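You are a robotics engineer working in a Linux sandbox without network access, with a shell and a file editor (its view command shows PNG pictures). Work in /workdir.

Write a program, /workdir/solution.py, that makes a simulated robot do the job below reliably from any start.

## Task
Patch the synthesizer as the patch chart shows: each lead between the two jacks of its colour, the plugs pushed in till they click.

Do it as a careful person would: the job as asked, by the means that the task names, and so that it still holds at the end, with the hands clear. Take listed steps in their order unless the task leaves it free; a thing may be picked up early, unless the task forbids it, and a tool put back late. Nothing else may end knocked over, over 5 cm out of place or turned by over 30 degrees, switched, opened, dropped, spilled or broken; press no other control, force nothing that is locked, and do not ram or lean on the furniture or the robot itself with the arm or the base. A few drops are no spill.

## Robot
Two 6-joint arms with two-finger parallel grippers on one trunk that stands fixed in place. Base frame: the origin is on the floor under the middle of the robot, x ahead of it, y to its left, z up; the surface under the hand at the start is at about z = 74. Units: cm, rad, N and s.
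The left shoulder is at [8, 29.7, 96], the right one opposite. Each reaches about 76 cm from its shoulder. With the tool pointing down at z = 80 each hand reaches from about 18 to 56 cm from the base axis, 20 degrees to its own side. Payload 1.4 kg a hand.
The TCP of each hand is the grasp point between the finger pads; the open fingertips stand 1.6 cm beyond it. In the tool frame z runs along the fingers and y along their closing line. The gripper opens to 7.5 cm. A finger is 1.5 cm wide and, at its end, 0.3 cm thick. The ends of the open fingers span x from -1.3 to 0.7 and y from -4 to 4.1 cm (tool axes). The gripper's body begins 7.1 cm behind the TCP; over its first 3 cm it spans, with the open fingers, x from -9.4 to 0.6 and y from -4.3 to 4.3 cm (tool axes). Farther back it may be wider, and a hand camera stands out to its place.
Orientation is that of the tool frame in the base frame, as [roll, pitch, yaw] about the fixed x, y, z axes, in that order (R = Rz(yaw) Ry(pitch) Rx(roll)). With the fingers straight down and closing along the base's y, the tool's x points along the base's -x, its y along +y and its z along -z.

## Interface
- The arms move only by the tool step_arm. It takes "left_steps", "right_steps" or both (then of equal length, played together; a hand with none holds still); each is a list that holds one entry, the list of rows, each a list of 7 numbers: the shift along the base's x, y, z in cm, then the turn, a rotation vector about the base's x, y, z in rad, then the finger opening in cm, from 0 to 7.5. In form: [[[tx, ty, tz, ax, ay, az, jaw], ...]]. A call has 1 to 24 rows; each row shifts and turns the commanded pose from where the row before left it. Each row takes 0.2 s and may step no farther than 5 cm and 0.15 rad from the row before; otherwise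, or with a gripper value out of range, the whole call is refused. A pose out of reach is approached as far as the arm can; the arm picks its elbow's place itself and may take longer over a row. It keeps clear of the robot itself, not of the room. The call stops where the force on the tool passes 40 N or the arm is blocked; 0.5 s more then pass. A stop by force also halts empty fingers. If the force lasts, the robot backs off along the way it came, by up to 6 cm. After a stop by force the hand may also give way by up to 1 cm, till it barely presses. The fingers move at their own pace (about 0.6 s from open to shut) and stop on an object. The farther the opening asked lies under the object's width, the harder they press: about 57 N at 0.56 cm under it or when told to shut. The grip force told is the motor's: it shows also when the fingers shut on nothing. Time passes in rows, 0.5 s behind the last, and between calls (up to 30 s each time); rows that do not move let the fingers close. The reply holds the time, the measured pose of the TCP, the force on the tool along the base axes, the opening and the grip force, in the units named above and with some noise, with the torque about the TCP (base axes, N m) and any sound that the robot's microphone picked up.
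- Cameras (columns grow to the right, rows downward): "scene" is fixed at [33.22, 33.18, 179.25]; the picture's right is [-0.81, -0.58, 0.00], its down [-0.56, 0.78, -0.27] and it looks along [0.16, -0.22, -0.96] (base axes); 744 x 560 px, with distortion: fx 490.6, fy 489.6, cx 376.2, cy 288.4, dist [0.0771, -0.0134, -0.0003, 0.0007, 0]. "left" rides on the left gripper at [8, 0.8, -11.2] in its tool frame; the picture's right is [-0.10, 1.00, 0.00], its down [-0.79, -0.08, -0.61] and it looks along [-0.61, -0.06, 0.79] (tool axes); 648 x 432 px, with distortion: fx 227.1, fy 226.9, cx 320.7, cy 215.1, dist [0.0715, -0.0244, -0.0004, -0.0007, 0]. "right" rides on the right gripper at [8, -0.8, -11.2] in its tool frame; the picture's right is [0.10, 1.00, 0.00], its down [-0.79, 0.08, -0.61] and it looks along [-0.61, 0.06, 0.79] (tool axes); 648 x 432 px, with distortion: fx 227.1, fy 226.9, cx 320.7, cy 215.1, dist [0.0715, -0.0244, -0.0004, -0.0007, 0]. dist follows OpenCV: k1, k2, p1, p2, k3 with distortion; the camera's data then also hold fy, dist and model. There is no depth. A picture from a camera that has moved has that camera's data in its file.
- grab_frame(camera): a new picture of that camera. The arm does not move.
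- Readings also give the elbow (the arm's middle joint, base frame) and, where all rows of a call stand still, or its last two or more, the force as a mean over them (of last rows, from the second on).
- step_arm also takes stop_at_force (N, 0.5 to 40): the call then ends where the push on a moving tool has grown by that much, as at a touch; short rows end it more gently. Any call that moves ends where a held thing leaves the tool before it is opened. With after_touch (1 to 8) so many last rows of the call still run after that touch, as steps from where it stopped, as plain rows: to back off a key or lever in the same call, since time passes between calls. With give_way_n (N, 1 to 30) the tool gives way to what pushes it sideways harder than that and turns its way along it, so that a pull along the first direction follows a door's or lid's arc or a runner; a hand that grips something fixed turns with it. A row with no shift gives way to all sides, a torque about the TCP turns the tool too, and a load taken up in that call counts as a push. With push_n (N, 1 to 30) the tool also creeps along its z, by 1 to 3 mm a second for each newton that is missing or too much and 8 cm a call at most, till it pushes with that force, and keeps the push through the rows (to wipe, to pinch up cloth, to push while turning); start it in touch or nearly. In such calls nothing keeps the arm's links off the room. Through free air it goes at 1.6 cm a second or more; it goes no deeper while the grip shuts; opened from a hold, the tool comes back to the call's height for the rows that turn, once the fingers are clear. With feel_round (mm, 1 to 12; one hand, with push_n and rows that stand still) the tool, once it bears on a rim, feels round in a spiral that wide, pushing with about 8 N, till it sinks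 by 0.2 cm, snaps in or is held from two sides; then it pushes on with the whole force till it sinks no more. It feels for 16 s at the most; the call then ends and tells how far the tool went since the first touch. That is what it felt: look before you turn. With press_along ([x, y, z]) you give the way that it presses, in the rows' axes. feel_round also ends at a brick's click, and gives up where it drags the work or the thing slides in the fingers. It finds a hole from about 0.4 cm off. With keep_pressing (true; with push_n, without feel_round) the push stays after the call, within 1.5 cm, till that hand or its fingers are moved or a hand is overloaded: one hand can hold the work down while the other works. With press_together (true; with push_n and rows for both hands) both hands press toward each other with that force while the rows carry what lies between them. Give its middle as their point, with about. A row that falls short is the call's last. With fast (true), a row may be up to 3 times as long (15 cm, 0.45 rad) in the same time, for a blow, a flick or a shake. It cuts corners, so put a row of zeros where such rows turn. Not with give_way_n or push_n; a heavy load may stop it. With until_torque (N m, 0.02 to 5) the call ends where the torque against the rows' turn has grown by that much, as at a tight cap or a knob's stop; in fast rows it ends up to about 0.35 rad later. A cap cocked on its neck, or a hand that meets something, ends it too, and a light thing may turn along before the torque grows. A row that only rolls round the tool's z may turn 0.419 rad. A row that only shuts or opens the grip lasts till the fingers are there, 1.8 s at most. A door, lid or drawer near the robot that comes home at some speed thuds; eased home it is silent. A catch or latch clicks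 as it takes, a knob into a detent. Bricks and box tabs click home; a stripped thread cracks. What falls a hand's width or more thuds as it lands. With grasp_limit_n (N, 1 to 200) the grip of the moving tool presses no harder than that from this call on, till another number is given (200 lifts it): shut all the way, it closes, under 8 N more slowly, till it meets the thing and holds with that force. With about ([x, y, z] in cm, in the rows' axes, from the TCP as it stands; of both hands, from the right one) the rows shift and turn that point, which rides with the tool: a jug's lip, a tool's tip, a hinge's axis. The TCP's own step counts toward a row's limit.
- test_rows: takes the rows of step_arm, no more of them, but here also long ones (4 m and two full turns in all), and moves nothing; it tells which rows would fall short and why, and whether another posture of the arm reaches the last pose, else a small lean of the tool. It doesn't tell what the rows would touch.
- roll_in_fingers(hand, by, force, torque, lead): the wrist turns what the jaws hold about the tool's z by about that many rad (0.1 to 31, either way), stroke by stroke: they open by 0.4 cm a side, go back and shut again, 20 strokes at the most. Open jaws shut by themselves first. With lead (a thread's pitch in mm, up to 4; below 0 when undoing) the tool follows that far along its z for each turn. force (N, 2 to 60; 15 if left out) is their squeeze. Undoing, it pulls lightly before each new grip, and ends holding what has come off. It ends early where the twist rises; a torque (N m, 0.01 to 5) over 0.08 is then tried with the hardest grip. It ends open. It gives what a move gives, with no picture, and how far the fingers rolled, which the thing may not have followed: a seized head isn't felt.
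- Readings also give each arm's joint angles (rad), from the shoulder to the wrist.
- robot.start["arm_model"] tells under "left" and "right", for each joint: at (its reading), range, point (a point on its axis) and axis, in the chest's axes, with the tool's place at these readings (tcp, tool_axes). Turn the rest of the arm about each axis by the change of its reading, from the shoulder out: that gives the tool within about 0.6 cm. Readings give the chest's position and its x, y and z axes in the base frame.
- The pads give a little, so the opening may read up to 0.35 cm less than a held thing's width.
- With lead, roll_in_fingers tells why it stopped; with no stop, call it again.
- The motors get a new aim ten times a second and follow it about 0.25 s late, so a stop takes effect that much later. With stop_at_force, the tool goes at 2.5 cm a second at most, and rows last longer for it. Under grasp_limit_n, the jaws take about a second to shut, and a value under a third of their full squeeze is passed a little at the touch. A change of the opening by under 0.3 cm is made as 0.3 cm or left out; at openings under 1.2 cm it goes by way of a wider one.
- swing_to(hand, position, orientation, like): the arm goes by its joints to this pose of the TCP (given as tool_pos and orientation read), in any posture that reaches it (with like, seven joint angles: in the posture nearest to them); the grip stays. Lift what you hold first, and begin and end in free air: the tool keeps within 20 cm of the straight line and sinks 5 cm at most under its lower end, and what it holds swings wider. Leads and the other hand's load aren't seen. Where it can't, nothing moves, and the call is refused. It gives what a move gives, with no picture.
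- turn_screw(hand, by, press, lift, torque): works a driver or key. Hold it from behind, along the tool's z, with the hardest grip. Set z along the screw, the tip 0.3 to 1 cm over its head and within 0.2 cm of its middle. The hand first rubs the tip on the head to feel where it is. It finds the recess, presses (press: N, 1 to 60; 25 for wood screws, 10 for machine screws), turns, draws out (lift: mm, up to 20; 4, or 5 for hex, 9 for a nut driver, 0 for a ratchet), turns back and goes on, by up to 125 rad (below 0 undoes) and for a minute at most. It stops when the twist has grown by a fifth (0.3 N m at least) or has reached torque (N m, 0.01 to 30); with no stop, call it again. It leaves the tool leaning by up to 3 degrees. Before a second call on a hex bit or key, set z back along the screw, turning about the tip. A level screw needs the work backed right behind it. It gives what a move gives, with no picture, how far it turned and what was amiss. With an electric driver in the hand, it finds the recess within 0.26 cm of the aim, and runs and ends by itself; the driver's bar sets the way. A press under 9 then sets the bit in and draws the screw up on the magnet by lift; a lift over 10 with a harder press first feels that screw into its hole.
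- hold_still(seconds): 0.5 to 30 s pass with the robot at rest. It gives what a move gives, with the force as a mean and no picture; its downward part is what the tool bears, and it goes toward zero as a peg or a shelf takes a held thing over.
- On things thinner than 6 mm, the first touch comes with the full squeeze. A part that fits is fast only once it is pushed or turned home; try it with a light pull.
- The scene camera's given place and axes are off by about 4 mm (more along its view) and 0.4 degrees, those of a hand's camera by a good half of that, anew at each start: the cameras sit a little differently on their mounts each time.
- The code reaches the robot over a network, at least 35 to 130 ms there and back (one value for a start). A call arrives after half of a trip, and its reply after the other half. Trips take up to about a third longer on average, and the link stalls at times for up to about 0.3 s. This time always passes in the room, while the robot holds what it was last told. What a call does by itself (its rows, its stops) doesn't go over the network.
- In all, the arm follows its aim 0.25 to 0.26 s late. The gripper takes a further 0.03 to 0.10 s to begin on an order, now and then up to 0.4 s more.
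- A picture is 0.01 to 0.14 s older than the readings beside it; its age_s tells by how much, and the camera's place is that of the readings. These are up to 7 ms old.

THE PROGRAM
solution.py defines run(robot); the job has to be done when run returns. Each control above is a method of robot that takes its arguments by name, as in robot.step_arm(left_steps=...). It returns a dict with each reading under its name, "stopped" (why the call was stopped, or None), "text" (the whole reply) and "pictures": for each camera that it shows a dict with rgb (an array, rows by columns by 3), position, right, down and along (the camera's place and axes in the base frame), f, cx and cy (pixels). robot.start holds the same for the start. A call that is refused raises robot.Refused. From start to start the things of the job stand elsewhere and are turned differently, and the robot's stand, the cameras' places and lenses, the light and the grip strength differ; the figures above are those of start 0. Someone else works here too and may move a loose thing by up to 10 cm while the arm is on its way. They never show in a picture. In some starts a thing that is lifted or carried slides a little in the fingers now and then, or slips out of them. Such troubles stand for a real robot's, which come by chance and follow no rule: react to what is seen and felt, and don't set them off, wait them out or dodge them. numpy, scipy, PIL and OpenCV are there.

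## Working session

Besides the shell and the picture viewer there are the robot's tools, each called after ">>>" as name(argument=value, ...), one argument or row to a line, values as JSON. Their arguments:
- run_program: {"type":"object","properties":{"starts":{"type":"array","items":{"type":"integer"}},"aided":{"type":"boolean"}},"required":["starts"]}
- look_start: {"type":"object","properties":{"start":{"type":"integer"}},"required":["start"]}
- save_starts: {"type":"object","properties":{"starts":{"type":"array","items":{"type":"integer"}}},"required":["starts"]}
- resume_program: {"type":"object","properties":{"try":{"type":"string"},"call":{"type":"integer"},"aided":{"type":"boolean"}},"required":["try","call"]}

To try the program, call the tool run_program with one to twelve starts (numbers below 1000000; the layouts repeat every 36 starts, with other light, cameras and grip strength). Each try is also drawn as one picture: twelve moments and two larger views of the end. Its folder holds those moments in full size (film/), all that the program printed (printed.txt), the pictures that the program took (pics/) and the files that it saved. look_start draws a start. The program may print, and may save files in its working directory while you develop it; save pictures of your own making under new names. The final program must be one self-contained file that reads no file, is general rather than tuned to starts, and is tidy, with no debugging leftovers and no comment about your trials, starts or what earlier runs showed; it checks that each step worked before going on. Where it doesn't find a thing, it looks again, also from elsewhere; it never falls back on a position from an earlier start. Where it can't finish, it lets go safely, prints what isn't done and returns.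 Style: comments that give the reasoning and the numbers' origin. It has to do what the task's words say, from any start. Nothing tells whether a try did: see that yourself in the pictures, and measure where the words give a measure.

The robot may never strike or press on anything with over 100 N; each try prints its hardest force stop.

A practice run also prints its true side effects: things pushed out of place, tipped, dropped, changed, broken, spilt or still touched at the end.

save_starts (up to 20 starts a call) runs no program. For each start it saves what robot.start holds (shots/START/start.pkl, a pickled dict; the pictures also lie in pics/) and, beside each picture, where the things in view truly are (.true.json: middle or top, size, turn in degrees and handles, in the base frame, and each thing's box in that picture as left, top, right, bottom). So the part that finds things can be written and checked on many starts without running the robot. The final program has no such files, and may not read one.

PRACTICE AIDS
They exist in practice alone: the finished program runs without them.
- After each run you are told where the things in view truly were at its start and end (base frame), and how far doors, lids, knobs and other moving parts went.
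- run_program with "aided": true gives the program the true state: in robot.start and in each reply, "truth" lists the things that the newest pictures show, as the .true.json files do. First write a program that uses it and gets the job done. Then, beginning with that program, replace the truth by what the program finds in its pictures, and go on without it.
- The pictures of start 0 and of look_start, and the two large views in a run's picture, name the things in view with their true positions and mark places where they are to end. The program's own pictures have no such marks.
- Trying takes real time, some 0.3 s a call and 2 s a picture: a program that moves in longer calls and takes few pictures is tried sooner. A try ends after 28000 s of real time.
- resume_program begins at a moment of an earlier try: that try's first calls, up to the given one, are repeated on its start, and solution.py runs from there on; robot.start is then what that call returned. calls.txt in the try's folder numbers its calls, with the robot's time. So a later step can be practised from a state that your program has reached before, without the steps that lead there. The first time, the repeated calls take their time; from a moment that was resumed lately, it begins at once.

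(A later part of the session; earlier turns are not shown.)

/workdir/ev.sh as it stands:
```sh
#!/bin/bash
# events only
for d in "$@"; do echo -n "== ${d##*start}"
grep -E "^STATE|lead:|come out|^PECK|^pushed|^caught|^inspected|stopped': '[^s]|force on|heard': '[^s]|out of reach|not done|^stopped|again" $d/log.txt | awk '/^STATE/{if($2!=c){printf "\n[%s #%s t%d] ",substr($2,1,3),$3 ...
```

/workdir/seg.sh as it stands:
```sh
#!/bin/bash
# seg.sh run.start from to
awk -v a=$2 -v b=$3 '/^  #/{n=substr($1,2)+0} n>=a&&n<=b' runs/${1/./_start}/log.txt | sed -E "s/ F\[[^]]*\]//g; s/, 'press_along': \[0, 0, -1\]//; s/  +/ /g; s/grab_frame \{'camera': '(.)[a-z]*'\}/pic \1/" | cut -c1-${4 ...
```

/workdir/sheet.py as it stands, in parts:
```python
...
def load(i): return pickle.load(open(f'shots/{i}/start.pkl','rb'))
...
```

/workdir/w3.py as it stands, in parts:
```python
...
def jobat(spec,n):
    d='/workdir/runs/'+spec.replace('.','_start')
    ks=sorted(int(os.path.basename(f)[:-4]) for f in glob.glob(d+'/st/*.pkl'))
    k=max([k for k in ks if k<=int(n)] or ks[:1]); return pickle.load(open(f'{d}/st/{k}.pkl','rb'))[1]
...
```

>>> run_program(
  starts=[36,38,40,41,46,48,49,50,51,52,54,55],
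)

```text
start 36: the program ran to its end; ended at 1722 s after 1229 calls; force stops 0; side effects: none; picture: runs/031_start36/film.png
truly, at the start (base frame, cm): red patch lead middle [48.6, -35.2, 74.3]; red plug middle [45.8, -26.0, 74.7], turned -27.0 degrees; red plug middle [50.0, -25.7, 74.7], turned -56.0 degrees; yellow patch lead middle [42.4, 32.2, 74.3]; yellow plug middle [38.0, 23.0, 74.7], turned -39.0 degrees; yellow plug middle [42.0, 22.0, 74.7], turned -95.0 degrees; green patch lead middle [67.8, -30.3, 74.3]; green plug middle [63.2, -21.2, 74.7], turned -14.0 degrees; green plug middle [67.3, -20.1, 74.7], turned -57.0 degrees; blue patch lead middle [27.7, 27.2, 74.3]; blue plug middle [26.3, 17.2, 74.7], turned -74.0 degrees; blue plug middle [30.5, 17.5, 74.7], turned -17.0 degrees; pink patch lead middle [39.9, -32.0, 74.3]; pink plug middle [37.7, -22.1, 74.7], turned -26.0 degrees; pink plug middle [41.9, -22.1, 74.7], turned -30.0 degrees; purple patch lead middle [48.9, 34.4, 74.3]
truly, at the end (base frame, cm): red patch lead middle [46.1, 11.1, 82.0]; red plug middle [52.6, 10.4, 79.8], turned 12.0 degrees; red plug middle [44.1, 7.2, 79.8], turned 104.0 degrees; yellow patch lead middle [48.4, 5.9, 82.9]; yellow plug middle [50.8, -2.7, 79.8], turned -142.0 degrees; yellow plug middle [48.7, 11.0, 79.8], turned 1.0 degrees; green patch lead middle [41.2, 5.7, 82.0]; green plug middle [43.5, 2.8, 79.8], turned 170.0 degrees; green plug middle [44.7, 11.5, 79.8], turned 36.0 degrees; blue patch lead middle [47.2, 1.5, 82.9]; blue plug middle [48.0, 6.6, 79.8], turned 172.0 degrees; blue plug middle [46.2, -6.4, 79.8], turned -9.0 degrees; pink patch lead middle [49.7, 0.2, 83.3]; pink plug middle [52.0, 6.1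, 79.8], turned -44.0 degrees; pink plug middle [51.4, 1.7, 80.0], turned -163.0 degrees; purple patch lead middle [48.2, 0.4, 82.7]
done 1722.2 4971 16 16

start 38: the program ran to its end; ended at 1304 s after 916 calls; force stops 0; side effects: none; picture: runs/031_start38/film.png
truly, at the start (base frame, cm): red patch lead middle [47.5, -32.6, 74.3]; red plug middle [45.0, -22.8, 74.7], turned -121.0 degrees; red plug middle [49.2, -22.6, 74.7], turned -22.0 degrees; yellow patch lead middle [38.9, 29.7, 74.3]; yellow plug middle [37.0, 19.7, 74.7], turned -23.0 degrees; yellow plug middle [41.2, 19.8, 74.7], turned -79.0 degrees; green patch lead middle [55.4, -31.0, 74.3]; green plug middle [53.0, -21.1, 74.7], turned -28.0 degrees; green plug middle [57.2, -20.9, 74.7], turned -71.0 degrees; blue patch lead middle [28.4, 32.6, 74.3]; blue plug middle [26.3, 22.7, 74.7], turned -78.0 degrees; blue plug middle [30.5, 22.7, 74.7], turned -21.0 degrees; pink patch lead middle [37.2, -32.0, 74.3]; pink plug middle [36.7, -21.9, 74.7], turned -38.0 degrees; pink plug middle [40.9, -22.6, 74.7], turned -33.0 degrees; purple patch lead middle [48.6, 31.5, 74.3]
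truly, at the end (base frame, cm): red patch lead middle [40.9, 3.5, 82.6]; red plug middle [45.2, 9.9, 79.8], turned -32.0 degrees; red plug middle [37.2, 5.3, 79.8], turned -149.0 degrees; yellow patch lead middle [41.5, 4.4, 82.3]; yellow plug middle [41.2, 9.8, 79.8], turned -3.0 degrees; yellow plug middle [45.4, -3.3, 79.8], turned 155.0 degrees; green patch lead middle [34.4, 3.5, 82.9]; green plug middle [37.3, 1.0, 79.8], turned -174.0 degrees; green plug middle [37.2, 9.7, 79.8], turned 39.0 degrees; blue patch lead middle [39.9, 0.7, 83.1]; blue plug middle [41.2, 5.4, 80.0], turned -21.0 degrees; blue plug middle [41.5, -7.8, 79.8], turned 146.0 degrees; pink patch lead middle [42.4, 1.3, 84.0]; pink plug middle [45.3, 1.1, 79.8], turned 167.0 degrees; pink plug middle [45.2, 5.5, 79.8], turned 17.0 degrees; purple patch lead middle [44.4, -0.5, 83.8]
done 1304.1 3816 16 16

start 40: the program ran to its end; ended at 1517 s after 990 calls; force stops 0; side effects: none; picture: runs/031_start40/film.png
truly, at the start (base frame, cm): red patch lead middle [48.6, -41.9, 75.1]; red plug middle [48.2, -32.0, 74.7], turned 9.0 degrees; red plug middle [51.9, -33.1, 74.7], turned -24.0 degrees; yellow patch lead middle [41.2, 27.3, 74.3]; yellow plug middle [38.3, 17.6, 74.7], turned -30.0 degrees; yellow plug middle [42.5, 17.2, 74.7], turned -85.0 degrees; green patch lead middle [66.1, -29.5, 74.3]; green plug middle [62.3, -20.1, 74.7], turned -19.0 degrees; green plug middle [66.4, -19.3, 74.7], turned -62.0 degrees; blue patch lead middle [30.0, 24.1, 74.3]; blue plug middle [29.1, 14.0, 74.7], turned -72.0 degrees; blue plug middle [33.3, 14.5, 74.7], turned -15.0 degrees; pink patch lead middle [40.8, -38.2, 74.3]; pink plug middle [37.6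, -28.5, 74.7], turned -114.0 degrees; pink plug middle [41.8, -28.2, 74.7], turned -16.0 degrees; purple patch lead middle [50.5, 27.2, 74.3]
truly, at the end (base frame, cm): red patch lead middle [41.9, 0.5, 82.3]; red plug middle [40.0, 0.6, 79.8], turned 77.0 degrees; red plug middle [47.5, 5.8, 79.8], turned 86.0 degrees; yellow patch lead middle [45.0, 1.7, 82.6]; yellow plug middle [48.9, -7.4, 79.8], turned -133.0 degrees; yellow plug middle [43.5, 5.4, 79.9], turned -9.0 degrees; green patch lead middle [37.8, -1.4, 82.4]; green plug middle [40.5, -3.8, 79.8], turned -176.0 degrees; green plug middle [39.6, 4.9, 79.8], turned 34.0 degrees; blue patch lead middle [44.8, -3.5, 82.6]; blue plug middle [44.0, 1.0, 80.0], turned 171.0 degrees; blue plug middle [45.3, -12.1, 79.8], turned -8.0 degrees; pink patch lead middle [45.4, -3.7, 84.8]; pink plug middle [48.0, 1.4, 79.8], turned -31.0 degrees; pink plug middle [48.4, -3.0, 79.9], turned 172.0 degrees; purple patch lead middle [43.3, -9.9, 85.4]
done 1516.5 4109 16 16

start 41: the program ran to its end; ended at 1609 s after 1097 calls; force stops 0; side effects: none; picture: runs/031_start41/film.png
truly, at the start (base frame, cm): red patch lead middle [54.0, -30.5, 74.3]; red plug middle [51.3, -21.6, 74.7], turned -15.0 degrees; red plug middle [55.5, -21.0, 74.7], turned -13.0 degrees; yellow patch lead middle [40.4, 23.9, 74.3]; yellow plug middle [34.3, 15.7, 74.7], turned -64.0 degrees; yellow plug middle [38.2, 13.9, 74.7], turned -160.0 degrees; green patch lead middle [65.5, -26.3, 74.3]; green plug middle [66.9, -16.3, 74.7], turned -49.0 degrees; green plug middle [70.9, -17.7, 74.7], turned -92.0 degrees; blue patch lead middle [32.6, 40.8, 74.3]; blue plug middle [34.8, 30.9, 74.7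], turned -36.0 degrees; blue plug middle [38.6, 32.6, 74.7], turned 2.0 degrees; pink patch lead middle [44.1, -31.0, 74.3]; pink plug middle [42.9, -21.0, 74.7], turned -46.0 degrees; pink plug middle [46.9, -22.0, 74.7], turned -161.0 degrees; purple patch lead middle [47.2, 38.3, 74.3]
truly, at the end (base frame, cm): red patch lead middle [47.7, 14.0, 81.9]; red plug middle [46.4, 11.1, 79.8], turned -178.0 degrees; red plug middle [54.4, 15.5, 79.8], turned -112.0 degrees; yellow patch lead middle [50.1, 9.7, 83.2]; yellow plug middle [54.4, 2.3, 79.8], turned 14.0 degrees; yellow plug middle [50.4, 15.6, 79.8], turned -176.0 degrees; green patch lead middle [43.9, 12.7, 82.9]; green plug middle [46.4, 6.7, 79.8], turned -2.0 degrees; green plug middle [46.4, 15.5, 79.8], turned 118.0 degrees; blue patch lead middle [47.6, 6.1, 84.1]; blue plug middle [50.4, -2.1, 79.8], turned -96.0 degrees; blue plug middle [50.4, 11.1, 79.9], turned -19.0 degrees; pink patch lead middle [51.5, 6.9, 84.5]; pink plug middle [54.4, 6.7, 79.8], turned 97.0 degrees; pink plug middle [54.4, 11.1, 79.8], turned -169.0 degrees; purple patch lead middle [50.0, 3.5, 82.8]
done 1608.4 4815 16 16

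start 46: the program ran to its end; ended at 1563 s after 968 calls; force stops 0; side effects: none; picture: runs/031_start46/film.png
truly, at the start (base frame, cm): red patch lead middle [43.4, -45.1, 74.3]; red plug middle [40.7, -35.6, 74.7], turned -36.0 degrees; red plug middle [44.9, -35.6, 74.7], turned -85.0 degrees; yellow patch lead middle [34.2, 23.5, 74.3]; yellow plug middle [31.7, 13.6, 74.7], turned -27.0 degrees; yellow plug middle [35.9, 13.4, 74.7], turned -83.0 degrees; green patch lead middle [52.3, -47.4, 74.3]; green plug middle [50.2, -37.4, 74.7], turned -30.0 degrees; green plug middle [54.4, -37.4, 74.7], turned -72.0 degrees; blue patch lead middle [25.9, 21.2, 74.3]; blue plug middle [24.0, 11.2, 74.7], turned -77.0 degrees; blue plug middle [28.2, 11.3, 74.7], turned -20.0 degrees; pink patch lead middle [24.5, -32.4, 74.3]; pink plug middle [24.6, -22.2, 74.7], turned -61.0 degrees; pink plug middle [28.7, -23.2, 74.7], turned -47.0 degrees; purple patch lead middle [42.3, 19.6, 74.3]
truly, at the end (base frame, cm): red patch lead middle [42.6, -5.1, 82.0]; red plug middle [39.0, -4.6, 79.8], turned -146.0 degrees; red plug middle [46.9, -0.1, 79.8], turned -25.0 degrees; yellow patch lead middle [44.2, -3.9, 82.2]; yellow plug middle [42.9, -0.2, 80.0], turned -177.0 degrees; yellow plug middle [47.1, -13.3, 79.8], turned -8.0 degrees; green patch lead middle [35.1, -4.7, 84.5]; green plug middle [38.9, -0.2, 79.8], turned -173.0 degrees; green plug middle [39.1, -9.0, 79.8], turned -3.0 degrees; blue patch lead middle [42.8, -8.8, 82.8]; blue plug middle [43.0, -4.6, 80.0], turned 176.0 degrees; blue plug middle [43.2, -17.7, 79.8], turned -11.0 degrees; pink patch lead middle [43.6, -8.1, 84.7]; pink plug middle [47.0, -8.9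, 79.8], turned -174.0 degrees; pink plug middle [47.0, -4.5, 79.8], turned 2.0 degrees; purple patch lead middle [41.3, -15.0, 85.6]
truly, parts that move: synthesizer decay knob turns from 0 (shut) to 270 (open) degrees: 135 at the start, 135 to 135 on the way, 135 at the end; synthesizer volume knob turns from 0 (shut) to 270 (open) degrees: 135 at the start, 135 to 135 on the way, 135 at the end; flat card box left back ear turns from 90 (shut) to 0 (open) degrees: 0 at the start, 0 to 0 on the way, 0 at the end; flat card box left side turns from 90 (shut) to 0 (open) degrees: 0 at the start, 0 to 0 on the way, 0 at the end; flat card box left front ear turns from 90 (shut) to 0 (open) degrees: 0 at the start, 0 to 0 on the way, 0 at the end; synthesizer rate knob turns from 0 (shut) to 270 (open) degrees: 135 at the start, 135 to 135 on the way, 135 at the end; flat card box inner wall turns from 90 (shut) to 0 (open) degrees: 0 at the start, 0 to 0 on the way, 0 at the end; flat card box wall top turns from 90 (shut) to 0 (open) degrees: 0 at the start, 0 to 0 on the way, 0 at the end
done 1562.5 3849 16 16

start 48: the program ran to its end; ended at 1608 s after 1074 calls; force stops 0; side effects: none; picture: runs/031_start48/film.png
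truly, at the start (base frame, cm): red patch lead middle [52.9, -46.3, 74.3]; red plug middle [52.0, -36.5, 74.7], turned -35.0 degrees; red plug middle [56.2, -36.5, 74.7], turned -28.0 degrees; yellow patch lead middle [44.2, 23.1, 74.3]; yellow plug middle [42.5, 13.0, 74.7], turned -22.0 degrees; yellow plug middle [46.7, 13.2, 74.7], turned -78.0 degrees; green patch lead middle [66.3, -43.4, 74.3]; green plug middle [63.4, -33.7, 74.7], turned -24.0 degrees; green plug middle [67.5, -33.3, 74.7], turned -67.0 degrees; blue patch lead middle [37.1, 23.7, 74.3]; blue plug middle [34.4, 14.0, 74.7], turned -82.0 degrees; blue plug middle [38.5, 13.7, 74.7], turned -25.0 degrees; pink patch lead middle [43.0, -42.7, 74.3]; pink plug middle [41.6, -32.6, 74.7], turned -34.0 degrees; pink plug middle [45.8, -32.9, 74.7], turned -29.0 degrees; purple patch lead middle [51.3, 25.9, 74.3]
truly, at the end (base frame, cm): red patch lead middle [47.4, -6.3, 82.5]; red plug middle [51.7, -0.7, 79.8], turned -118.0 degrees; red plug middle [44.0, -5.6, 79.8], turned -131.0 degrees; yellow patch lead middle [51.7, -8.8, 82.2]; yellow plug middle [52.5, -13.9, 79.8], turned -50.0 degrees; yellow plug middle [47.7, -1.0, 79.8], turned -120.0 degrees; green patch lead middle [41.5, -7.8, 81.9]; green plug middle [44.3, -10.0, 79.8], turned -2.0 degrees; green plug middle [43.7, -1.2, 79.8], turned -162.0 degrees; blue patch lead middle [49.2, -13.3, 82.0]; blue plug middle [48.8, -18.6, 79.8], turned -53.0 degrees; blue plug middle [48.0, -5.4, 79.8], turned -116.0 degrees; pink patch lead middle [49.6, -10.3, 82.9]; pink plug middle [52.0, -5.1, 79.8], turned -41.0 degrees; pink plug middle [52.2, -9.5, 79.8], turned 178.0 degrees; purple patch lead middle [47.5, -15.3, 84.8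]
done 1607.9 4651 16 16

start 49: the program ran to its end; ended at 687 s after 441 calls; force stops 0; side effects: none; picture: runs/031_start49/film.png
truly, at the start (base frame, cm): red patch lead middle [38.5, -49.7, 74.3]; red plug middle [35.9, -40.1, 74.7], turned -28.0 degrees; red plug middle [40.1, -40.0, 74.7], turned -60.0 degrees; yellow patch lead middle [29.2, 21.1, 74.3]; yellow plug middle [28.3, 10.9, 74.7], turned -147.0 degrees; yellow plug middle [32.5, 11.5, 74.7], turned -36.0 degrees; green patch lead middle [46.1, -51.0, 74.3]; green plug middle [45.2, -40.7, 74.7], turned -23.0 degrees; green plug middle [49.3, -41.7, 74.7], turned -114.0 degrees; blue patch lead middle [24.3, 14.1, 74.3]; blue plug middle [18.7, 6.0, 74.7], turned -113.0 degrees; blue plug middle [22.4, 4.0, 74.7], turned -37.0 degrees; pink patch lead middle [26.5, -48.1, 74.3]; pink plug middle [27.1, -37.9, 74.7], turned -34.0 degrees; pink plug middle [31.2, -39.1, 74.7], turned -46.0 degrees; purple patch lead middle [39.1, 17.2, 74.3]
truly, at the end (base frame, cm): red patch lead middle [36.6, -10.1, 82.6]; red plug middle [34.2, -9.7, 79.9], turned -167.0 degrees; red plug middle [41.9, -4.7, 79.8], turned 8.0 degrees; yellow patch lead middle [29.2, 21.1, 74.3]; yellow plug middle [28.3, 10.9, 74.7], turned -147.0 degrees; yellow plug middle [32.5, 11.5, 74.7], turned -36.0 degrees; green patch lead middle [34.2, -12.4, 82.3]; green plug middle [33.9, -5.3, 79.8], turned 35.0 degrees; green plug middle [34.6, -14.1, 80.1], turned 144.0 degrees; blue patch lead middle [24.3, 14.1, 74.3]; blue plug middle [18.7, 6.0, 74.7], turned -113.0 degrees; blue plug middle [22.4, 4.0, 74.7], turned -37.0 degrees; pink patch lead middle [26.5, -48.1, 74.3]; pink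 plug middle [27.1, -37.9, 74.7], turned -34.0 degrees; pink plug middle [31.2, -39.1, 74.7], turned -46.0 degrees; purple patch lead middle [39.1, 17.2, 74.3]
gave up troubles
done 686.7 1497 6 6

start 50: the program ran to its end; ended at 1608 s after 1068 calls; force stops 0; side effects: none; picture: runs/031_start50/film.png
truly, at the start (base frame, cm): red patch lead middle [55.0, -45.9, 74.3]; red plug middle [52.2, -36.1, 74.7], turned -98.0 degrees; red plug middle [56.4, -35.9, 74.7], turned -21.0 degrees; yellow patch lead middle [41.8, 20.1, 74.3]; yellow plug middle [42.7, 10.0, 74.7], turned -8.0 degrees; yellow plug middle [46.7, 11.2, 74.7], turned -64.0 degrees; green patch lead middle [61.2, -48.0, 74.3]; green plug middle [61.6, -37.8, 74.7], turned -42.0 degrees; green plug middle [65.7, -38.8, 74.7], turned -57.0 degrees; blue patch lead middle [33.4, 17.0, 74.3]; blue plug middle [31.3, 7.1, 74.7], turned -79.0 degrees; blue plug middle [35.4, 7.0, 74.7], turned -22.0 degrees; pink patch lead middle [49.1, -48.0, 74.3]; pink plug middle [43.7, -39.4, 74.7], turned -6.0 degrees; pink plug middle [47.6, -38.0, 74.7], turned -10.0 degrees; purple patch lead middle [55.5, 15.3, 74.3]
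truly, at the end (base frame, cm): red patch lead middle [46.8, -10.0, 82.3]; red plug middle [43.1, -8.7, 79.8], turned -167.0 degrees; red plug middle [51.2, -4.5, 79.8], turned 30.0 degrees; yellow patch lead middle [47.3, -12.7, 82.7]; yellow plug middle [47.2, -4.4, 79.8], turned -16.0 degrees; yellow plug middle [50.9, -17.7, 79.8], turned 178.0 degrees; green patch lead middle [40.3, -10.0, 83.1]; green plug middle [43.0, -13.1, 79.8], turned -150.0 degrees; green plug middle [43.2, -4.3, 79.8], turned -25.0 degrees; blue patch lead middle [45.3, -16.6, 81.9]; blue plug middle [47.1, -8.8, 79.8], turned -78.0 degrees; blue plug middle [46.8, -22.0, 79.8], turned -58.0 degrees; pink patch lead middle [47.8, -13.3, 84.8]; pink plug middle [51.0, -13.3, 79.8], turned -177.0 degrees; pink plug middle [51.1, -8.9, 79.8], turned 36.0 degrees; purple patch lead middle [45.5, -18.6, 83.7]
done 1607.3 4688 16 16

start 51: the program ran to its end; ended at 1352 s after 896 calls; force stops 1, the hardest at 40 N; side effects: none; picture: runs/031_start51/film.png
truly, at the start (base frame, cm): red patch lead middle [44.4, -35.9, 74.3]; red plug middle [42.5, -27.2, 74.7], turned -19.0 degrees; red plug middle [46.7, -26.8, 74.7], turned -15.0 degrees; yellow patch lead middle [37.0, 35.1, 74.3]; yellow plug middle [33.1, 25.7, 74.7], turned -35.0 degrees; yellow plug middle [37.2, 24.9, 74.7], turned -91.0 degrees; green patch lead middle [57.6, -29.5, 74.3]; green plug middle [55.6, -19.5, 74.7], turned -29.0 degrees; green plug middle [59.8, -19.5, 74.7], turned -72.0 degrees; blue patch lead middle [23.2, 33.6, 74.3]; blue plug middle [22.5, 23.5, 74.7], turned -71.0 degrees; blue plug middle [26.6, 24.0, 74.7], turned -14.0 degrees; pink patch lead middle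 [34.6, -35.4, 74.3]; pink plug middle [32.1, -25.6, 74.7], turned -12.0 degrees; pink plug middle [36.3, -25.5, 74.7], turned -24.0 degrees; purple patch lead middle [42.6, 31.8, 74.3]
truly, at the end (base frame, cm): red patch lead middle [36.1, 7.9, 82.1]; red plug middle [43.2, 9.8, 79.8], turned 9.0 degrees; red plug middle [34.6, 6.8, 79.8], turned 105.0 degrees; yellow patch lead middle [41.1, 4.6, 82.6]; yellow plug middle [41.1, -3.2, 79.8], turned -148.0 degrees; yellow plug middle [39.2, 10.5, 79.8], turned 0.0 degrees; green patch lead middle [32.0, 5.3, 81.7]; green plug middle [33.9, 2.4, 79.8], turned -154.0 degrees; green plug middle [35.3, 11.1, 79.8], turned 35.0 degrees; blue patch lead middle [35.8, 2.0, 83.2]; blue plug middle [36.4, -6.9, 79.8], turned -125.0 degrees; blue plug middle [38.5, 6.1, 79.8], turned -22.0 degrees; pink patch lead middle [40.4, 0.6, 82.1]; pink plug middle [41.8, 1.1, 79.8], turned -164.0 degrees; pink plug middle [42.5, 5.5, 79.8], turned 20.0 degrees; purple patch lead middle [35.9, -1.7, 84.3]
done 1351.7 3652 16 16

start 52: the program ran to its end; ended at 1226 s after 874 calls; force stops 0; side effects: patch white plug a is still touched; picture: runs/031_start52/film.png
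truly, at the start (base frame, cm): red patch lead middle [53.6, -34.4, 74.3]; red plug middle [50.9, -24.7, 74.7], turned -20.0 degrees; red plug middle [55.1, -24.5, 74.7], turned -27.0 degrees; yellow patch lead middle [42.9, 29.7, 74.3]; yellow plug middle [41.3, 19.7, 74.7], turned -22.0 degrees; yellow plug middle [45.4, 19.9, 74.7], turned -78.0 degrees; green patch lead middle [60.8, -35.9, 74.3]; green plug middle [60.6, -25.5, 74.7], turned -32.0 degrees; green plug middle [64.4, -27.1, 74.7], turned -157.0 degrees; blue patch lead middle [34.6, 23.7, 74.3]; blue plug middle [32.3, 13.9, 74.7], turned -80.0 degrees; blue plug middle [36.5, 13.8, 74.7], turned -23.0 degrees; pink patch lead middle [43.7, -33.8, 74.3]; pink plug middle [42.9, -23.6, 74.7], turned -37.0 degrees; pink plug middle [47.0, -24.2, 74.7], turned -32.0 degrees; purple patch lead middle [52.9, 30.8, 74.3]
truly, at the end (base frame, cm): red patch lead middle [46.1, 9.3, 85.8]; red plug middle [52.0, 9.6, 79.8], turned -26.0 degrees; red plug middle [44.2, 4.9, 79.8], turned 109.0 degrees; yellow patch lead middle [42.9, 29.7, 74.3]; yellow plug middle [41.3, 19.7, 74.7], turned -22.0 degrees; yellow plug middle [45.4, 19.9, 74.7], turned -78.0 degrees; green patch lead middle [41.9, 3.5, 82.3]; green plug middle [44.3, 0.5, 79.9], turned -164.0 degrees; green plug middle [44.0, 9.3, 79.9], turned 73.0 degrees; blue patch lead middle [48.5, 0.6, 82.9]; blue plug middle [48.2, 5.1, 79.9], turned 178.0 degrees; blue plug middle [48.7, -8.1, 79.8], turned -4.0 degrees; pink patch lead middle [43.7, -33.8, 74.3]; pink plug middle [42.9, -23.6, 74.7], turned -37.0 degrees; pink plug middle [47.0, -24.2, 74.7], turned -32.0 degrees; purple plug middle [52.2, 20.6, 74.7], turned -17.0 degrees
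gave up troubles
done 1225.8 3134 8 8

start 54: the program ran to its end; ended at 1451 s after 1016 calls; force stops 0; side effects: none; picture: runs/031_start54/film.png
truly, at the start (base frame, cm): red patch lead middle [50.2, -38.0, 74.3]; red plug middle [47.8, -28.1, 74.7], turned -121.0 degrees; red plug middle [52.0, -28.0, 74.7], turned -22.0 degrees; yellow patch lead middle [40.8, 30.6, 74.3]; yellow plug middle [39.0, 20.6, 74.7], turned -45.0 degrees; yellow plug middle [43.2, 20.7, 74.7], turned -45.0 degrees; green patch lead middle [58.6, -37.2, 74.3]; green plug middle [58.1, -27.1, 74.7], turned -39.0 degrees; green plug middle [62.2, -27.7, 74.7], turned -81.0 degrees; blue patch lead middle [30.6, 29.2, 74.3]; blue plug middle [30.2, 19.1, 74.7], turned -69.0 degrees; blue plug middle [34.3, 19.7, 74.7], turned -12.0 degrees; pink patch lead middle [38.6, -36.9, 74.3]; pink plug middle [39.4, -26.8, 74.7], turned -46.0 degrees; pink plug middle [43.4, -28.0, 74.7], turned -41.0 degrees; purple patch lead middle [49.1, 26.6, 74.3]
truly, at the end (base frame, cm): red patch lead middle [42.3, -1.1, 82.9]; red plug middle [46.1, 5.5, 79.8], turned -32.0 degrees; red plug middle [38.2, 0.8, 79.8], turned -172.0 degrees; yellow patch lead middle [43.3, 1.3, 82.0]; yellow plug middle [46.5, -7.7, 79.8], turned -133.0 degrees; yellow plug middle [42.1, 5.4, 79.9], turned -10.0 degrees; green patch lead middle [36.1, -0.7, 82.3]; green plug middle [38.4, -3.5, 79.8], turned -164.0 degrees; green plug middle [38.1, 5.3, 79.8], turned 26.0 degrees; blue patch lead middle [42.1, -3.4, 82.9]; blue plug middle [42.2, 1.0, 79.8], turned 170.0 degrees; blue plug middle [42.7, -12.2, 79.8], turned -13.0 degrees; pink patch lead middle [43.3, -3.1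, 84.1]; pink plug middle [46.4, -3.3, 79.8], turned -168.0 degrees; pink plug middle [46.2, 1.1, 79.8], turned 10.0 degrees; purple patch lead middle [41.9, -8.9, 84.9]
done 1450.8 4070 16 16

start 55: the program ran to its end; ended at 1480 s after 1068 calls; force stops 0; side effects: none; picture: runs/031_start55/film.png
truly, at the start (base frame, cm): red patch lead middle [49.1, -35.0, 74.3]; red plug middle [46.6, -25.9, 74.7], turned -12.0 degrees; red plug middle [50.8, -25.3, 74.7], turned -11.0 degrees; yellow patch lead middle [38.4, 31.0, 74.3]; yellow plug middle [38.0, 20.8, 74.7], turned -15.0 degrees; yellow plug middle [42.1, 21.5, 74.7], turned -71.0 degrees; green patch lead middle [56.4, -31.0, 74.3]; green plug middle [56.6, -20.8, 74.7], turned -39.0 degrees; green plug middle [60.7, -21.7, 74.7], turned -95.0 degrees; blue patch lead middle [29.7, 21.9, 74.3]; blue plug middle [27.0, 12.2, 74.7], turned -82.0 degrees; blue plug middle [31.2, 11.9, 74.7], turned -25.0 degrees; pink patch lead middle [41.3, -30.3, 74.3]; pink plug middle [38.6, -20.5, 74.7], turned -27.0 degrees; pink plug middle [42.8, -20.2, 74.7], turned -21.0 degrees; purple patch lead middle [50.0, 32.7, 74.3]
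truly, at the end (base frame, cm): red patch lead middle [41.3, 6.2, 82.2]; red plug middle [39.0, 6.6, 79.8], turned -114.0 degrees; red plug middle [47.0, 11.0, 79.8], turned -20.0 degrees; yellow patch lead middle [43.3, 5.4, 82.6]; yellow plug middle [43.0, 11.0, 79.8], turned -8.0 degrees; yellow plug middle [47.0, -2.2, 79.8], turned 157.0 degrees; green patch lead middle [36.6, 5.1, 82.3]; green plug middle [38.9, 2.2, 79.8], turned -159.0 degrees; green plug middle [39.0, 11.0, 79.8], turned 26.0 degrees; blue patch lead middle [40.3, 0.9, 83.4]; blue plug middle [43.0, -6.6, 79.8], turned -13.0 degrees; blue plug middle [43.0, 6.6, 79.9], turned 153.0 degrees; pink patch lead middle [44.4, 2.7, 83.6]; pink plug middle [47.0, 2.2, 79.8], turned -148.0 degrees; pink plug middle [46.9, 6.6, 79.8], turned 30.0 degrees; purple patch lead middle [41.9, -1.2, 84.5]
done 1479.8 4333 16 16
```

```bash
cd /workdir; sed -i 's/\^PECK|\^pushed/^PECK|^FORCED t|^pushed/' ev.sh; ./ev.sh runs/031_start* | sed -E "s/<#[0-9]+ pushed again snap>/A/g; s/<#([0-9]+) pushed again >/X\1/g; s/<#[0-9]+ FORCED take_back>/TB/g; s/, approached as fa?': 'row [0-9]+ \(row [0-9]+://g; s/ lead:/:/g" | cut -c1-900 | grep -v -E '^\[[a-z]{3} #[0-9]+ t[0-9]+\] (p{0,2}S |p{1,2}A ){2}$'
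```

```text
== 36<#17 out of reach joint 4 at its end (1 > 
[gre #36 t71] pppS TB <#142 inspected 0.96 [1.58 0.65 4.8 ] [1.87 0.05 4.84] [0.52 0.03 0.85] [ 0.> S 
[red #271 t404] pppppA pppppppp<#412 red: the plug does not click into OSC PITCH> <#477 inspected 1.08 [ 2.48 -0.35 4.28] [ 1.32 -0.32 4.41] [ 0.49 -0.07 0.87> S 
[whi #600 t854] c0.44 pppppppp<#656 white: the plug does not click into AMP IN> <#727 inspected 0.88 [2.46 0.43 4.67] [1.79 0.05 4.79] [ 0.67 -0.03 0.75] [0> ppA pA 
[yel #791 t1110] pppppppp<#841 yellow: the plug does not click into ENV GATE> <#910 inspected 1.09 [ 1.77 -0.28 4.81] [ 1.64 -0.33 4.64] [ 0.48 -0.01 0.88> pS pA 
[pur #966 t1334] pA TB <#1053 inspected 1.15 [ 2.61 -0.71 4.72] [ 1.86 -0.33 4.84] [0.51 0.01 0.86] > S 
[pin #1087 t1510] c0.44 pS ppS 
[end #1205 t1681] 
== 38
[gre #36 t70] pppS TB <#140 inspected 1.12 [2.14 0.58 5.01] [1.78 0.12 4.87] [0.49 0.02 0.87] [ 0.> pS 
[pur #616 t898] S TB <#686 inspected 1.16 [ 1.97 -0.5 5.05] [ 1.79 -0.22 4.91] [ 0.44 -0.01 0.9 ]> ppS 
[pin #735 t1064] ppS pppppppA 
[end #893 t1265] 
== 40
[gre #35 t69] pS TB <#122 inspected 1.14 [1.73 0.72 4.87] [1.7 0.15 4.84] [0.45 0.02 0.89] [ 0.4> S 
[ora #154 t246] S pX230 <#255 heard': 'pop'}> S 
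[whi #460 t725] <#469 white: the hanging plug is not to be seen> c0.0 <#481 white: the fingers missed the pin> S S 
[pur #672 t1057] pS TB <#777 inspected 1.14 [1.47 0.4 4.93] [1.63 0.15 4.88] [0.42 0.02 0.91] [ 0.4> pA 
[pin #818 t1273] pp<#869 pink: the plug gives way in the fingers> <#896 inspected 1.11 [1.7 0.14 5.14] [2.26 0.15 4.37] [ 0.44 -0. 0.9 ] [0.56> pp<#896 pink: the plug gives way in the fingers> <#926 inspected 1.13 [1.68 0.16 5.29] [3.48 0.15 2.95] [0.43 0.01 0.9 ] [0.7> S S 
[end #967 t1475] 
== 41
[gre #37 t68] pS TB <#143 inspected 1.03 [ 1.46 -0.48 4.92] [ 1.66 -0.18 4.89] [ 0.45 -0. 0.9 ] > S 
[ora #176 t278] <#185 orange: the left hand cannot reach [ 44. 10. 149.]> <#188 orange: the left hand cannot reach [ 44. 10. 149.]> <#190 orange: the left hand cannot reach [ 44. 10. 149.]> S pA 
[red #291 t460] S ppppppppA 
[blu #462 t684] pppppppp<#510 blue: the plug does not click into FILTER IN> <#580 inspected 1.09 [ 1.76 -0.02 4.93] [ 1.53 -0.11 4.25] [ 0.48 -0.01 0.87> pS S 
[pur #835 t1195] S TB <#908 inspected 1.08 [ 2.08 -0.72 4.79] [ 1.99 -0.14 4.65] [ 0.54 -0.03 0.84> pX928 S 
[end #1073 t1572] 
== 46<#26 out of reach joint 4 at its end (1 > 
[gre #43 t86] pS TB <#140 inspected 1.03 [1.73 0.3 4.76] [1.78 0.15 4.85] [0.45 0.01 0.89] [0.42> S 
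[red #305 t518] <#310 out of reach joint 4 at its end (1 > S S 
[blu #399 t669] <#399 blue: the fingers missed the barrel> S S 
[pur #709 t1157] pA TB <#814 inspected 1.1 [1.62 0.36 4.63] [1.69 0.14 4.9 ] [0.45 0.01 0.89] [ 0.4> S 
[end #944 t1521] 
== 48
[gre #35 t68] ppS TB <#135 inspected 1.05 [1.43 0.3 4.88] [1.93 0.22 4.86] [0.41 0.01 0.91] [ 0.4> S 
[ora #166 t267] pppppA S 
[red #313 t489] pS pppppppp<#392 red: the plug does not click into OSC PITCH> <#458 inspected 1.09 [1.44 0.09 4.89] [2.64 0.24 4.26] [ 0.46 -0.02 0.89] [0> S 
[pur #798 t1169] ppA TB <#915 inspected 1.08 [1.71 0.31 4.45] [1.74 0.21 5. ] [ 0.47 -0.02 0.88] [ 0> pS 
[end #1050 t1567] 
== 49
[gre #34 t62] pS TB <#122 inspected 1.09 [1.83 0.65 5.03] [1.68 0.07 4.95] [0.43 0.05 0.9 ] [ 0.> S 
[ora #154 t230] <#158 out of reach joint 4 at its end (1 i> <#154 orange: a move fell short (out of reach)> <#162 out of reach joint 4 at its end (1 i> <#166 out of reach joint 4 at its end (1 i> <#161 orange: a move fell short (out of reach)> pS S 
[blu #362 t536] <#366 out of reach, approached as f': "row 15 (row 15: the arm would meet th> <#362 blue: a move fell short (out of reach)> <#372 out of reach joint 4 at its end (1 i> <#381 out of reach, approached as f': "row 4 (row 4: the arm would meet the > <#370 blue: a move fell short (out of reach)> <#387 out of reach joint 4 at its end (1 i> <#402 out of reach, approached as f': "row 15 (row 15: the arm would meet th> <#385 blue: a move fell short (out of reach)> <#408 out of reach joint 4 at its end (1 i> <#414 out of reach joint 4 at its end (1 i> <#406 blue: a move fell short (out of reach)> 
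[end #417 t652] <#418 out of reach joint 4 at its end (1 i> <#431 out of reach joint 4 at its end (1 i> <#434 out of reach, approached as f': "row 8 (row 8: the arm would meet the > 
== 50
[gre #34 t65] pS TB <#121 inspected 1.06 [1.85 0.39 5. ] [1.67 0.05 4.86] [0.47 0.04 0.88] [ 0.4> pS 
[red #269 t420] pS ppppS 
[blu #397 t599] <#400 out of reach joint 4 at its end (1> <#397 blue: a move fell short (out of reach)> <#404 out of reach joint 4 at its end (1 i> <#409 out of reach joint 4 at its end (1 i> <#403 blue: a move fell short (out of reach)> pS pA 
[yel #594 t904] <#598 out of reach joint 4 at its end (1 i> <#594 yellow: a move fell short (out of reach)> <#602 out of reach joint 4 at its end (1 i> <#606 out of reach joint 4 at its end (1 i> <#601 yellow: a move fell short (out of reach)> c0.44 S pS 
[pur #703 t1074] S TB <#797 inspected 1.11 [1.78 0.02 4.8 ] [1.72 0.05 4.88] [0.45 0. 0.9 ] [ 0.43> ppX819 ppX819 pX819 S 
[pin #924 t1398] ppppS S 
[end #1045 t1566] 
== 51
[gre #39 t79] ppS TB <#136 inspected 1.1 [1.78 0.67 5.3 ] [1.65 0.06 4.86] [0.44 0.01 0.9 ] [0.42> <#166 stopped': 'stopped in row 5 (right hand): the force on the tool passed> S 
[pur #638 t974] S TB <#711 inspected 1.1 [ 1.91 -0.9 5.07] [1.72 0.09 4.88] [ 0.47 -0.02 0.88] [ > ppppA 
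[end #873 t1312] 
== 52<#17 out of reach joint 4 at its end (1 > <# the sightings of the synthesizer disagree; looking again> <#47 out of reach joint 4 at its end (1 > <#60 out of reach joint 4 at its end (1 > <# the sightings of the synthesizer disagree; looking again> <#61 out of reach joint 4 at its end (1 i> <#63 out of reach joint 4 at its end (1 i> <#64 out of reach joint 4 at its end (1 i> <#78 out of reach joint 4 at its end (1 i> <#79 out of reach the arm would meet the > <#81 out of reach the arm would meet the > <#83 out of reach the arm would meet the > <#85 out of reach the arm would meet the > <#89 out of reach the arm would meet the > <#91 out of reach joint 4 at its end (1 > <#94 out of reach joint 4 at its end (1 > <#95 out of reach the arm would meet the> 
[gre #103 t165] pppA TB <#213 inspected 1.14 [2.78 1.3 4.32] [2.29 0.95 4.79] [0.49 0.02 0.87] [ 0.4> <#213 green: the left hand cannot reach [42. 12. 97.]> <#220 inspected 0.97 [2.75 1.15 4.27] [2.29 0.95 4.79] [0.48 0.01 0.88] [ 0.> S 
[ora #252 t385] <#257 out of reach joint 4 at its end (1 > <#252 orange: a move fell short (out of reach)> <#259 out of reach, approached as fa': "row 1 (row 1: the arm can't take tha> <#268 out of reach joint 4 at its end (1 > <#260 orange: a move fell short (out of reach)> c0.43 c0.4 pppA S 
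[red #380 t582] c0.43 <#409 red: the plug hangs out of reach> c0.43 c0.4 S pppppS 
[blu #532 t796] c0.43 S pppppppA 
[whi #673 t985] pppppppp<#726 white: the plug does not click into AMP IN> <#794 inspected 0.67 [1.43 1.44 4.9 ] [1.26 0.94 4.96] [0.43 0.01 0.9 ] [0.4> pppppppp<#794 white: the plug does not click into AMP IN> 
[end #871 t1225] 
== 54
[gre #35 t68] pS TB <#125 inspected 1.08 [1.76 0.82 5.03] [1.68 0.14 4.89] [ 0.45 -0. 0.89] [ 0.> pS 
[ora #164 t244] pA ppppA 
[yel #597 t880] pppppppA S 
[pur #738 t1060] c0.44 S TB <#832 inspected 1.13 [1.95 0.81 4.75] [1.8 0.14 4.82] [0.47 0.04 0.88] [ 0.4> ppS 
[end #993 t1412] 
== 55
[gre #36 t71] pppppppp<#81 green: the plug does not click into SEQ TICK> <#148 inspected 1.07 [1.69 0.12 5.18] [1.38 0.07 5.2 ] [0.48 0.01 0.88] [0.4> pS TB <#194 inspected 1.12 [1.78 0.6 5.51] [1.75 0.1 4.94] [0.45 0.01 0.9 ] [0.42 > pS 
[red #337 t462] ppppS pp<#445 red: the plug gives way in the fingers> <#470 inspected 1.16 [ 2.11 -0.14 4.95] [3.36 0.1 3.46] [ 0.53 -0.06 0.85] [> pS 
[yel #684 t951] S pppS 
[pur #795 t1102] S TB <#870 inspected 1.09 [ 2.11 -0.39 4.77] [ 1.59 -0.18 4.86] [ 0.47 -0. 0.88] > S 
[pin #904 t1259] c0.43 pA pppppA 
[end #1045 t1445] <#1047 out of reach joint 4 at its end (1 i> <#1058 out of reach joint 4 at its end (1 i> 
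```

```bash
cd /workdir && grep -h "out of reach" runs/031_start{49,50,52}/log.txt | sed -E "s/ F\[[^]]*\]//g" | cut -c1-330 | awk 'NR%3==1' | head -16; ./seg.sh 031.49 360 375 260; grep -E "misfits" runs/031_start*/log.txt | cut -c1-140
```

```text
  #158 240.7 r:[54.82, -40.23, 106.56] w2.75  {'right hand out of reach, approached as f': 'row 1 (row 1: joint 4 at its end (1 is at the shoulder); short by 2.0 cm and 0.105 rad)'}
  #166 253.3 r:[52.76, -40.56, 104.91] w2.75  {'right hand out of reach, approached as f': 'row 2 (row 2: joint 4 at its end (1 is at the shoulder); short by 1.9 cm and 0.087 rad)'}
blue lead: a move fell short (out of reach)
blue lead: a move fell short (out of reach)
blue lead: a move fell short (out of reach)
blue lead: a move fell short (out of reach)
  #434 678.0 r:[21.24, -19.99, 99.07] w3.08  {'right hand out of reach, approached as f': "row 8 (row 8: the arm would meet the robot's body; short by 0.4 cm and 0.017 rad)"}
  #404 615.3 r:[46.67, -48.08, 109.84] w3.04  {'right hand out of reach, approached as f': 'row 4 (row 4: joint 4 at its end (1 is at the shoulder); short by 1.3 cm and 0.035 rad)'}
  #598 915.6 r:[52.99, -39.85, 105.94] w2.76  {'right hand out of reach, approached as f': 'row 1 (row 1: joint 4 at its end (1 is at the shoulder); short by 1.5 cm and 0.087 rad)'}
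  #606 931.0 r:[53.97, -30.56, 103.44] w2.76  {'right hand out of reach, approached as f': 'row 8 (row 8: joint 4 at its end (1 is at the shoulder); short by 2.4 cm and 0.07 rad)'}
  #47 79.2 l:[48.85, 45.28, 109.36] w7.49  {'left hand out of reach, approached as fa': 'row 1 (row 1: joint 4 at its end (1 is at the shoulder); short by 0.9 cm and 0.052 rad)'}
  #63 104.7 l:[41.98, 50.46, 110.06] w7.49 r:[52.29, -19.67, 94.53] w7.49  {'right hand out of reach, approached as f': 'row 2 (row 2: joint 4 at its end (1 is at the shoulder); short by 1.0 cm and 0.035 rad)'}
  #79 125.4 r:[40.3, -6.41, 101.11] w7.49  {'right hand out of reach, approached as f': 'row 6 (row 6: the arm would meet the other arm; short by 0.9 cm and 0.017 rad)'}
  #85 130.4 r:[40.68, -5.99, 100.61] w7.49  {'right hand out of reach, approached as f': 'row 1 (row 1: the arm would meet the other arm; short by 0.5 cm and 0.035 rad)'}
  #94 143.0 l:[52.7, 14.01, 97.62] w7.49 r:[46.44, -2.4, 107.59] w7.49  {'left hand out of reach, approached as fa': 'row 2 (row 2: joint 4 at its end (1 is at the shoulder); short by 1.2 cm and 0.017 rad)'}
orange lead: a move fell short (out of reach)
 #360 533.5 r:[33.24, -8.53, 82.79] w1.27 {'push_n': 1} 
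 #361 534.6 r:[33.25, -8.49, 82.91] w2.75 
 #362 536.8 r:[32.84, -8.77, 98.72] w2.78 
STATE blue 362 [('left', None), ('right', None)] t 536.8 real 1310
 #363 541.1 l:[10.92, 48.54, 100.26] w3.0 r:[14.26, -51.66, 101.1] w2.78 
 #364 pic s
synth [39, 39] 0.06
lying blue [(np.float64(1.19), array([18.63, 6.14, 74.7 ])), (np.float64(1.18), array([22.16, 3.86, 74.7 ])), (np.float64(1.14), array([22.28, 4.09, 74.7 ])), (np.float64(1.08), array([18.74, 6.32, 74.7 ]))]
 #365 546.0 r:[40.31, -28.65, 107.65] w2.78 
 #366 549.6 r:[18.49, 8.68, 85.21] w2.78 {'right hand out of reach, approached as f': "row 15 (row 15: the arm would meet the robot's body; short by 1.1 cm and 0.017 rad)"}
blue lead: a move fell short (out of reach)
 #367 551.1 l:[10.91, 48.56, 100.27] w3.0 r:[18.52, 8.71, 85.23] w2.78 {'seconds': 1.0} 
 #368 552.1 l:[10.91, 48.56, 100.28] w3.0 
 #369 553.0 r:[18.51, 8.71, 85.2] w3.08 
 #370 554.8 r:[18.49, 8.6, 93.34] w3.08 
STATE blue 370 [('left', None), ('right', None)] t 554.8 real 1331
 #371 558.3 r:[43.5, -29.06, 111.97] w3.08 
 #372 559.1 r:[43.44, -29.25, 111.96] w3.08 {'right hand out of reach, approached as f': 'row 1 (row 1: joint 4 at its end (1 is at the shoulder); short by 1.5 cm and 0.052 rad)'}
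 #373 562.0 l:[30.48, 25.24, 102.38] w3.0 
 #374 pic l
synth [7, 29] 1.54
lying blue []
 #375 566.1 l:[10.76, 48.58, 100.16] w3.0 
runs/031_start36/log.txt:misfits [0.2 2.1 2.  0.5 3.  0.4 4.2 0.7 0.2 0.4 1.  0.5 0.4] [18, 18, 15, 18, 18, 16, 15, 18, 15, 18, 18, 18, 15]
runs/031_start38/log.txt:misfits [0.1 1.  0.4 0.5 0.8 0.5 1.1 0.3 1.  0.5 0.6 0.6 1.1] [18, 17, 15, 18, 18, 18, 15, 17, 15, 18, 18, 18, 15]
runs/031_start40/log.txt:misfits [0.2 0.3 1.  0.3 1.2 1.1 0.4 0.7 1.3 0.3 0.4 0.6 1. ] [18, 18, 15, 18, 18, 18, 15, 18, 16, 18, 18, 18, 15]
runs/031_start41/log.txt:misfits [0.  0.7 1.  0.3 0.7 0.3 0.7 0.6 0.4 0.7 2.1 0.8 0.6] [18, 18, 16, 18, 18, 18, 15, 18, 15, 18, 16, 18, 15]
runs/031_start46/log.txt:misfits [0.4 0.9 0.9 1.1 0.3 0.2 1.6 0.4 0.3 0.4 0.5] [18, 14, 18, 17, 15, 17, 16, 18, 18, 17, 15]
runs/031_start48/log.txt:misfits [0.1 0.9 0.8 0.6 1.2 0.6 0.7 0.4 0.6 0.4 1.  0.3 0.9] [18, 18, 15, 18, 18, 16, 15, 18, 17, 17, 18, 18, 15]
runs/031_start49/log.txt:misfits [0.2 1.1 0.7 0.3 0.6 0.6 1.1 0.4 0.8 0.8 0.8 0.6 0.4] [18, 16, 14, 18, 18, 17, 15, 18, 17, 17, 18, 18, 15]
runs/031_start50/log.txt:misfits [0.1 1.1 0.6 0.5 1.4 0.7 0.6 0.3 1.1 0.4 0.4 0.6 0.4] [18, 18, 15, 18, 18, 17, 16, 18, 16, 17, 18, 18, 15]
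runs/031_start51/log.txt:misfits [0.7 0.7 1.4 1.  0.3 0.6 0.8 1.  0.6 0.6 1.1 1.1] [18, 15, 18, 18, 18, 15, 17, 15, 18, 18, 18, 15]
runs/031_start52/log.txt:misfits [0.1 2.  2.3 0.7 2.3 0.6 8.8 1.6 1.4 0.4 1.6 0.4 4.2] [18, 18, 15, 18, 18, 17, 15, 18, 15, 18, 18, 18, 15]
runs/031_start52/log.txt:misfits [0.1 0.6 0.3 0.3 0.6 0.8 2.8 2.6 0.8 2.7 0.9 8.8] [18, 18, 15, 18, 18, 17, 18, 15, 18, 18, 18, 15]
runs/031_start52/log.txt:misfits [0.1 0.4 1.  1.2 0.7 0.2 0.3 0.4 0.4 0.4 1.4 2.9] [18, 18, 15, 18, 18, 18, 18, 18, 18, 18, 18, 17]
runs/031_start54/log.txt:misfits [0.1 0.8 0.6 0.9 1.5 0.5 1.1 0.5 1.1 1.  0.5 1.  0.6] [18, 17, 15, 18, 18, 17, 15, 17, 15, 18, 17, 18, 15]
runs/031_start55/log.txt:misfits [0.1 1.1 0.7 1.1 1.3 0.4 0.6 1.  0.6 0.4 1.2 0.5 0.4] [18, 18, 15, 18, 18, 17, 15, 18, 15, 18, 18, 17, 15]
```

```bash
cd /workdir && python3 - <<'E'
from w3 import *
for k in (36,38,40,41,46,48,49,50,51,52,54,55):
    j=jobat(f'031.{k}',2000); print(k,j.panel.p,[ (h.name[0],np.degrees(h.offsets).round(1),np.round(h.midline,2)) for h in j.hands])
s=pickle.load(open('shots/13/start.pkl','rb')); m=s['arm_model']; print(m['left'] if isinstance(m['left'],dict) else m)
E
sed -n 158,160p runs/031_start49/calls.txt | cut -c1-400
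```

```text
36 [46.56  0.25 79.19] [('l', array([ 0.4,  0.9, -0.8,  3.3,  3.3, -3.6]), np.float64(-0.33)), ('r', array([-0.9,  0.1,  0.1,  1.9, -2.6, -3. ]), np.float64(0.05))]
38 [41.62 -0.87 78.92] [('l', array([ 0.5,  0.4,  0.2, -0.4,  3. , -1.9]), np.float64(-0.22)), ('r', array([ 0.2,  0.2,  0.3, -0.9,  0.6,  0.6]), np.float64(0.11))]
40 [45.5  -4.63 78.93] [('l', array([-2.3,  0.4,  0.4,  1. , -0.8,  0.9]), np.float64(-0.11)), ('r', array([ 1. , -0.1,  0.3, -3.1,  0.3,  0.3]), np.float64(0.15))]
41 [50.46  4.42 79.02] [('l', array([-0. ,  0.3,  0.4, -0. ,  0.5,  1.4]), np.float64(-0.14)), ('r', array([ 1.3,  0.7, -0.1,  0.8,  3.2, -6.2]), np.float64(0.0))]
46 [43.88 -9.61 79.07] [('l', array([-1.2,  0.5, -0. ,  2.4,  2.7, -5.6]), np.float64(0.02)), ('r', array([ 2. , -0.4,  0.1, -3.3,  0. ,  0.6]), np.float64(0.14))]
48 [ 47.91 -11.56  78.96] [('l', array([ 0.7,  0.8, -0.4,  1.9,  2.6, -4.5]), np.float64(0.0)), ('r', array([ 1.3,  0. ,  0.3,  0.4,  2.1, -1.5]), np.float64(0.21))]
49 [ 36.94 -17.97  79.1 ] [('l', array([ 4.1,  1. , -0.4, -3.4,  2.5,  0.4]), np.float64(0.0)), ('r', array([-3. ,  0.3,  1. ,  4.6,  1.2, -0.5]), np.float64(0.07))]
50 [ 45.86 -15.47  79.07] [('l', array([ 0.5,  1.1, -0.2,  2.8,  2.3,  1.1]), np.float64(0.0)), ('r', array([-0.7, -0.3,  0.7,  2.5, -0.7,  1.7]), np.float64(0.05))]
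51 [37.28 -0.89 79.1 ] [('l', array([-1.2,  0.6, -0.1,  0.3, -1.6,  0.1]), np.float64(0.09)), ('r', array([ 0.3,  0.2,  0.2, -0.8,  1.2, -1.7]), np.float64(0.04))]
52 [46.64 -1.94 79.12] [('l', array([-0. ,  0.7, -0.1,  4.2, -0.7, -2.5]), np.float64(-0.08)), ('r', array([-0.4, -0.5,  0. ,  3.8,  2.2, -1.3]), np.float64(0.95))]
54 [43.11 -6.47 78.86] [('l', array([ 1.3,  0.5,  0. , -3.5,  0.2, -1.8]), np.float64(0.0)), ('r', array([-1.4, -0.2,  1. , -1. ,  0.4, -3.2]), np.float64(0.13))]
55 [41.46  0.25 79.29] [('l', array([ 0.4,  0.4,  0.2,  3.9,  2.3, -4. ]), np.float64(-0.18)), ('r', array([ 0.1,  0.3,  0.2,  3.5, -0.4, -1.5]), np.float64(0.09))]
{'at': [0.57858, 0.34191, 0.0, 1.43274, 1.36869, 1.57586, 0.57683], 'range': [[-2.58309, 3.01942], [-1.53589, 2.05949], [0.0, 0.0], [0.03491, 3.05433], [-1.53589, 1.53589], [0.03491, 3.10669], [-2.05949, 2.05949]], 'point': [[6.0, 30.0, -4.09], [7.67, 28.9, 0.0], [7.67, 28.9, 0.0], [15.08, 24.06, 24.87], [36.19, 10.28, 25.79], [39.49, 8.13, 18.38], [36.18, 10.31, 14.86]], 'axis': [[0.0, 0.0, -1.0], [0.5468, 0.8373, 0.0], [0.0, 0.0, 0.0], [0.5468, 0.8373, 0.0], [0.5468, 0.8373, 0.0], [0.8373, -0.5468, -0.0019], [-0.0012, -0.0053, 1.0]], 'slides': [False, False, False, False, False, False, False], 'tcp': [31.8, 10.39, 1.75], 'tool_axes': [[-1.0, 0.0017, -0.0012], [0.0017, 1.0, 0.0053], [0.0012, 0.0053, -1.0]]}
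158 240.7 s step_arm
159 242.2 s hold_still
160 243.2 s step_arm
```

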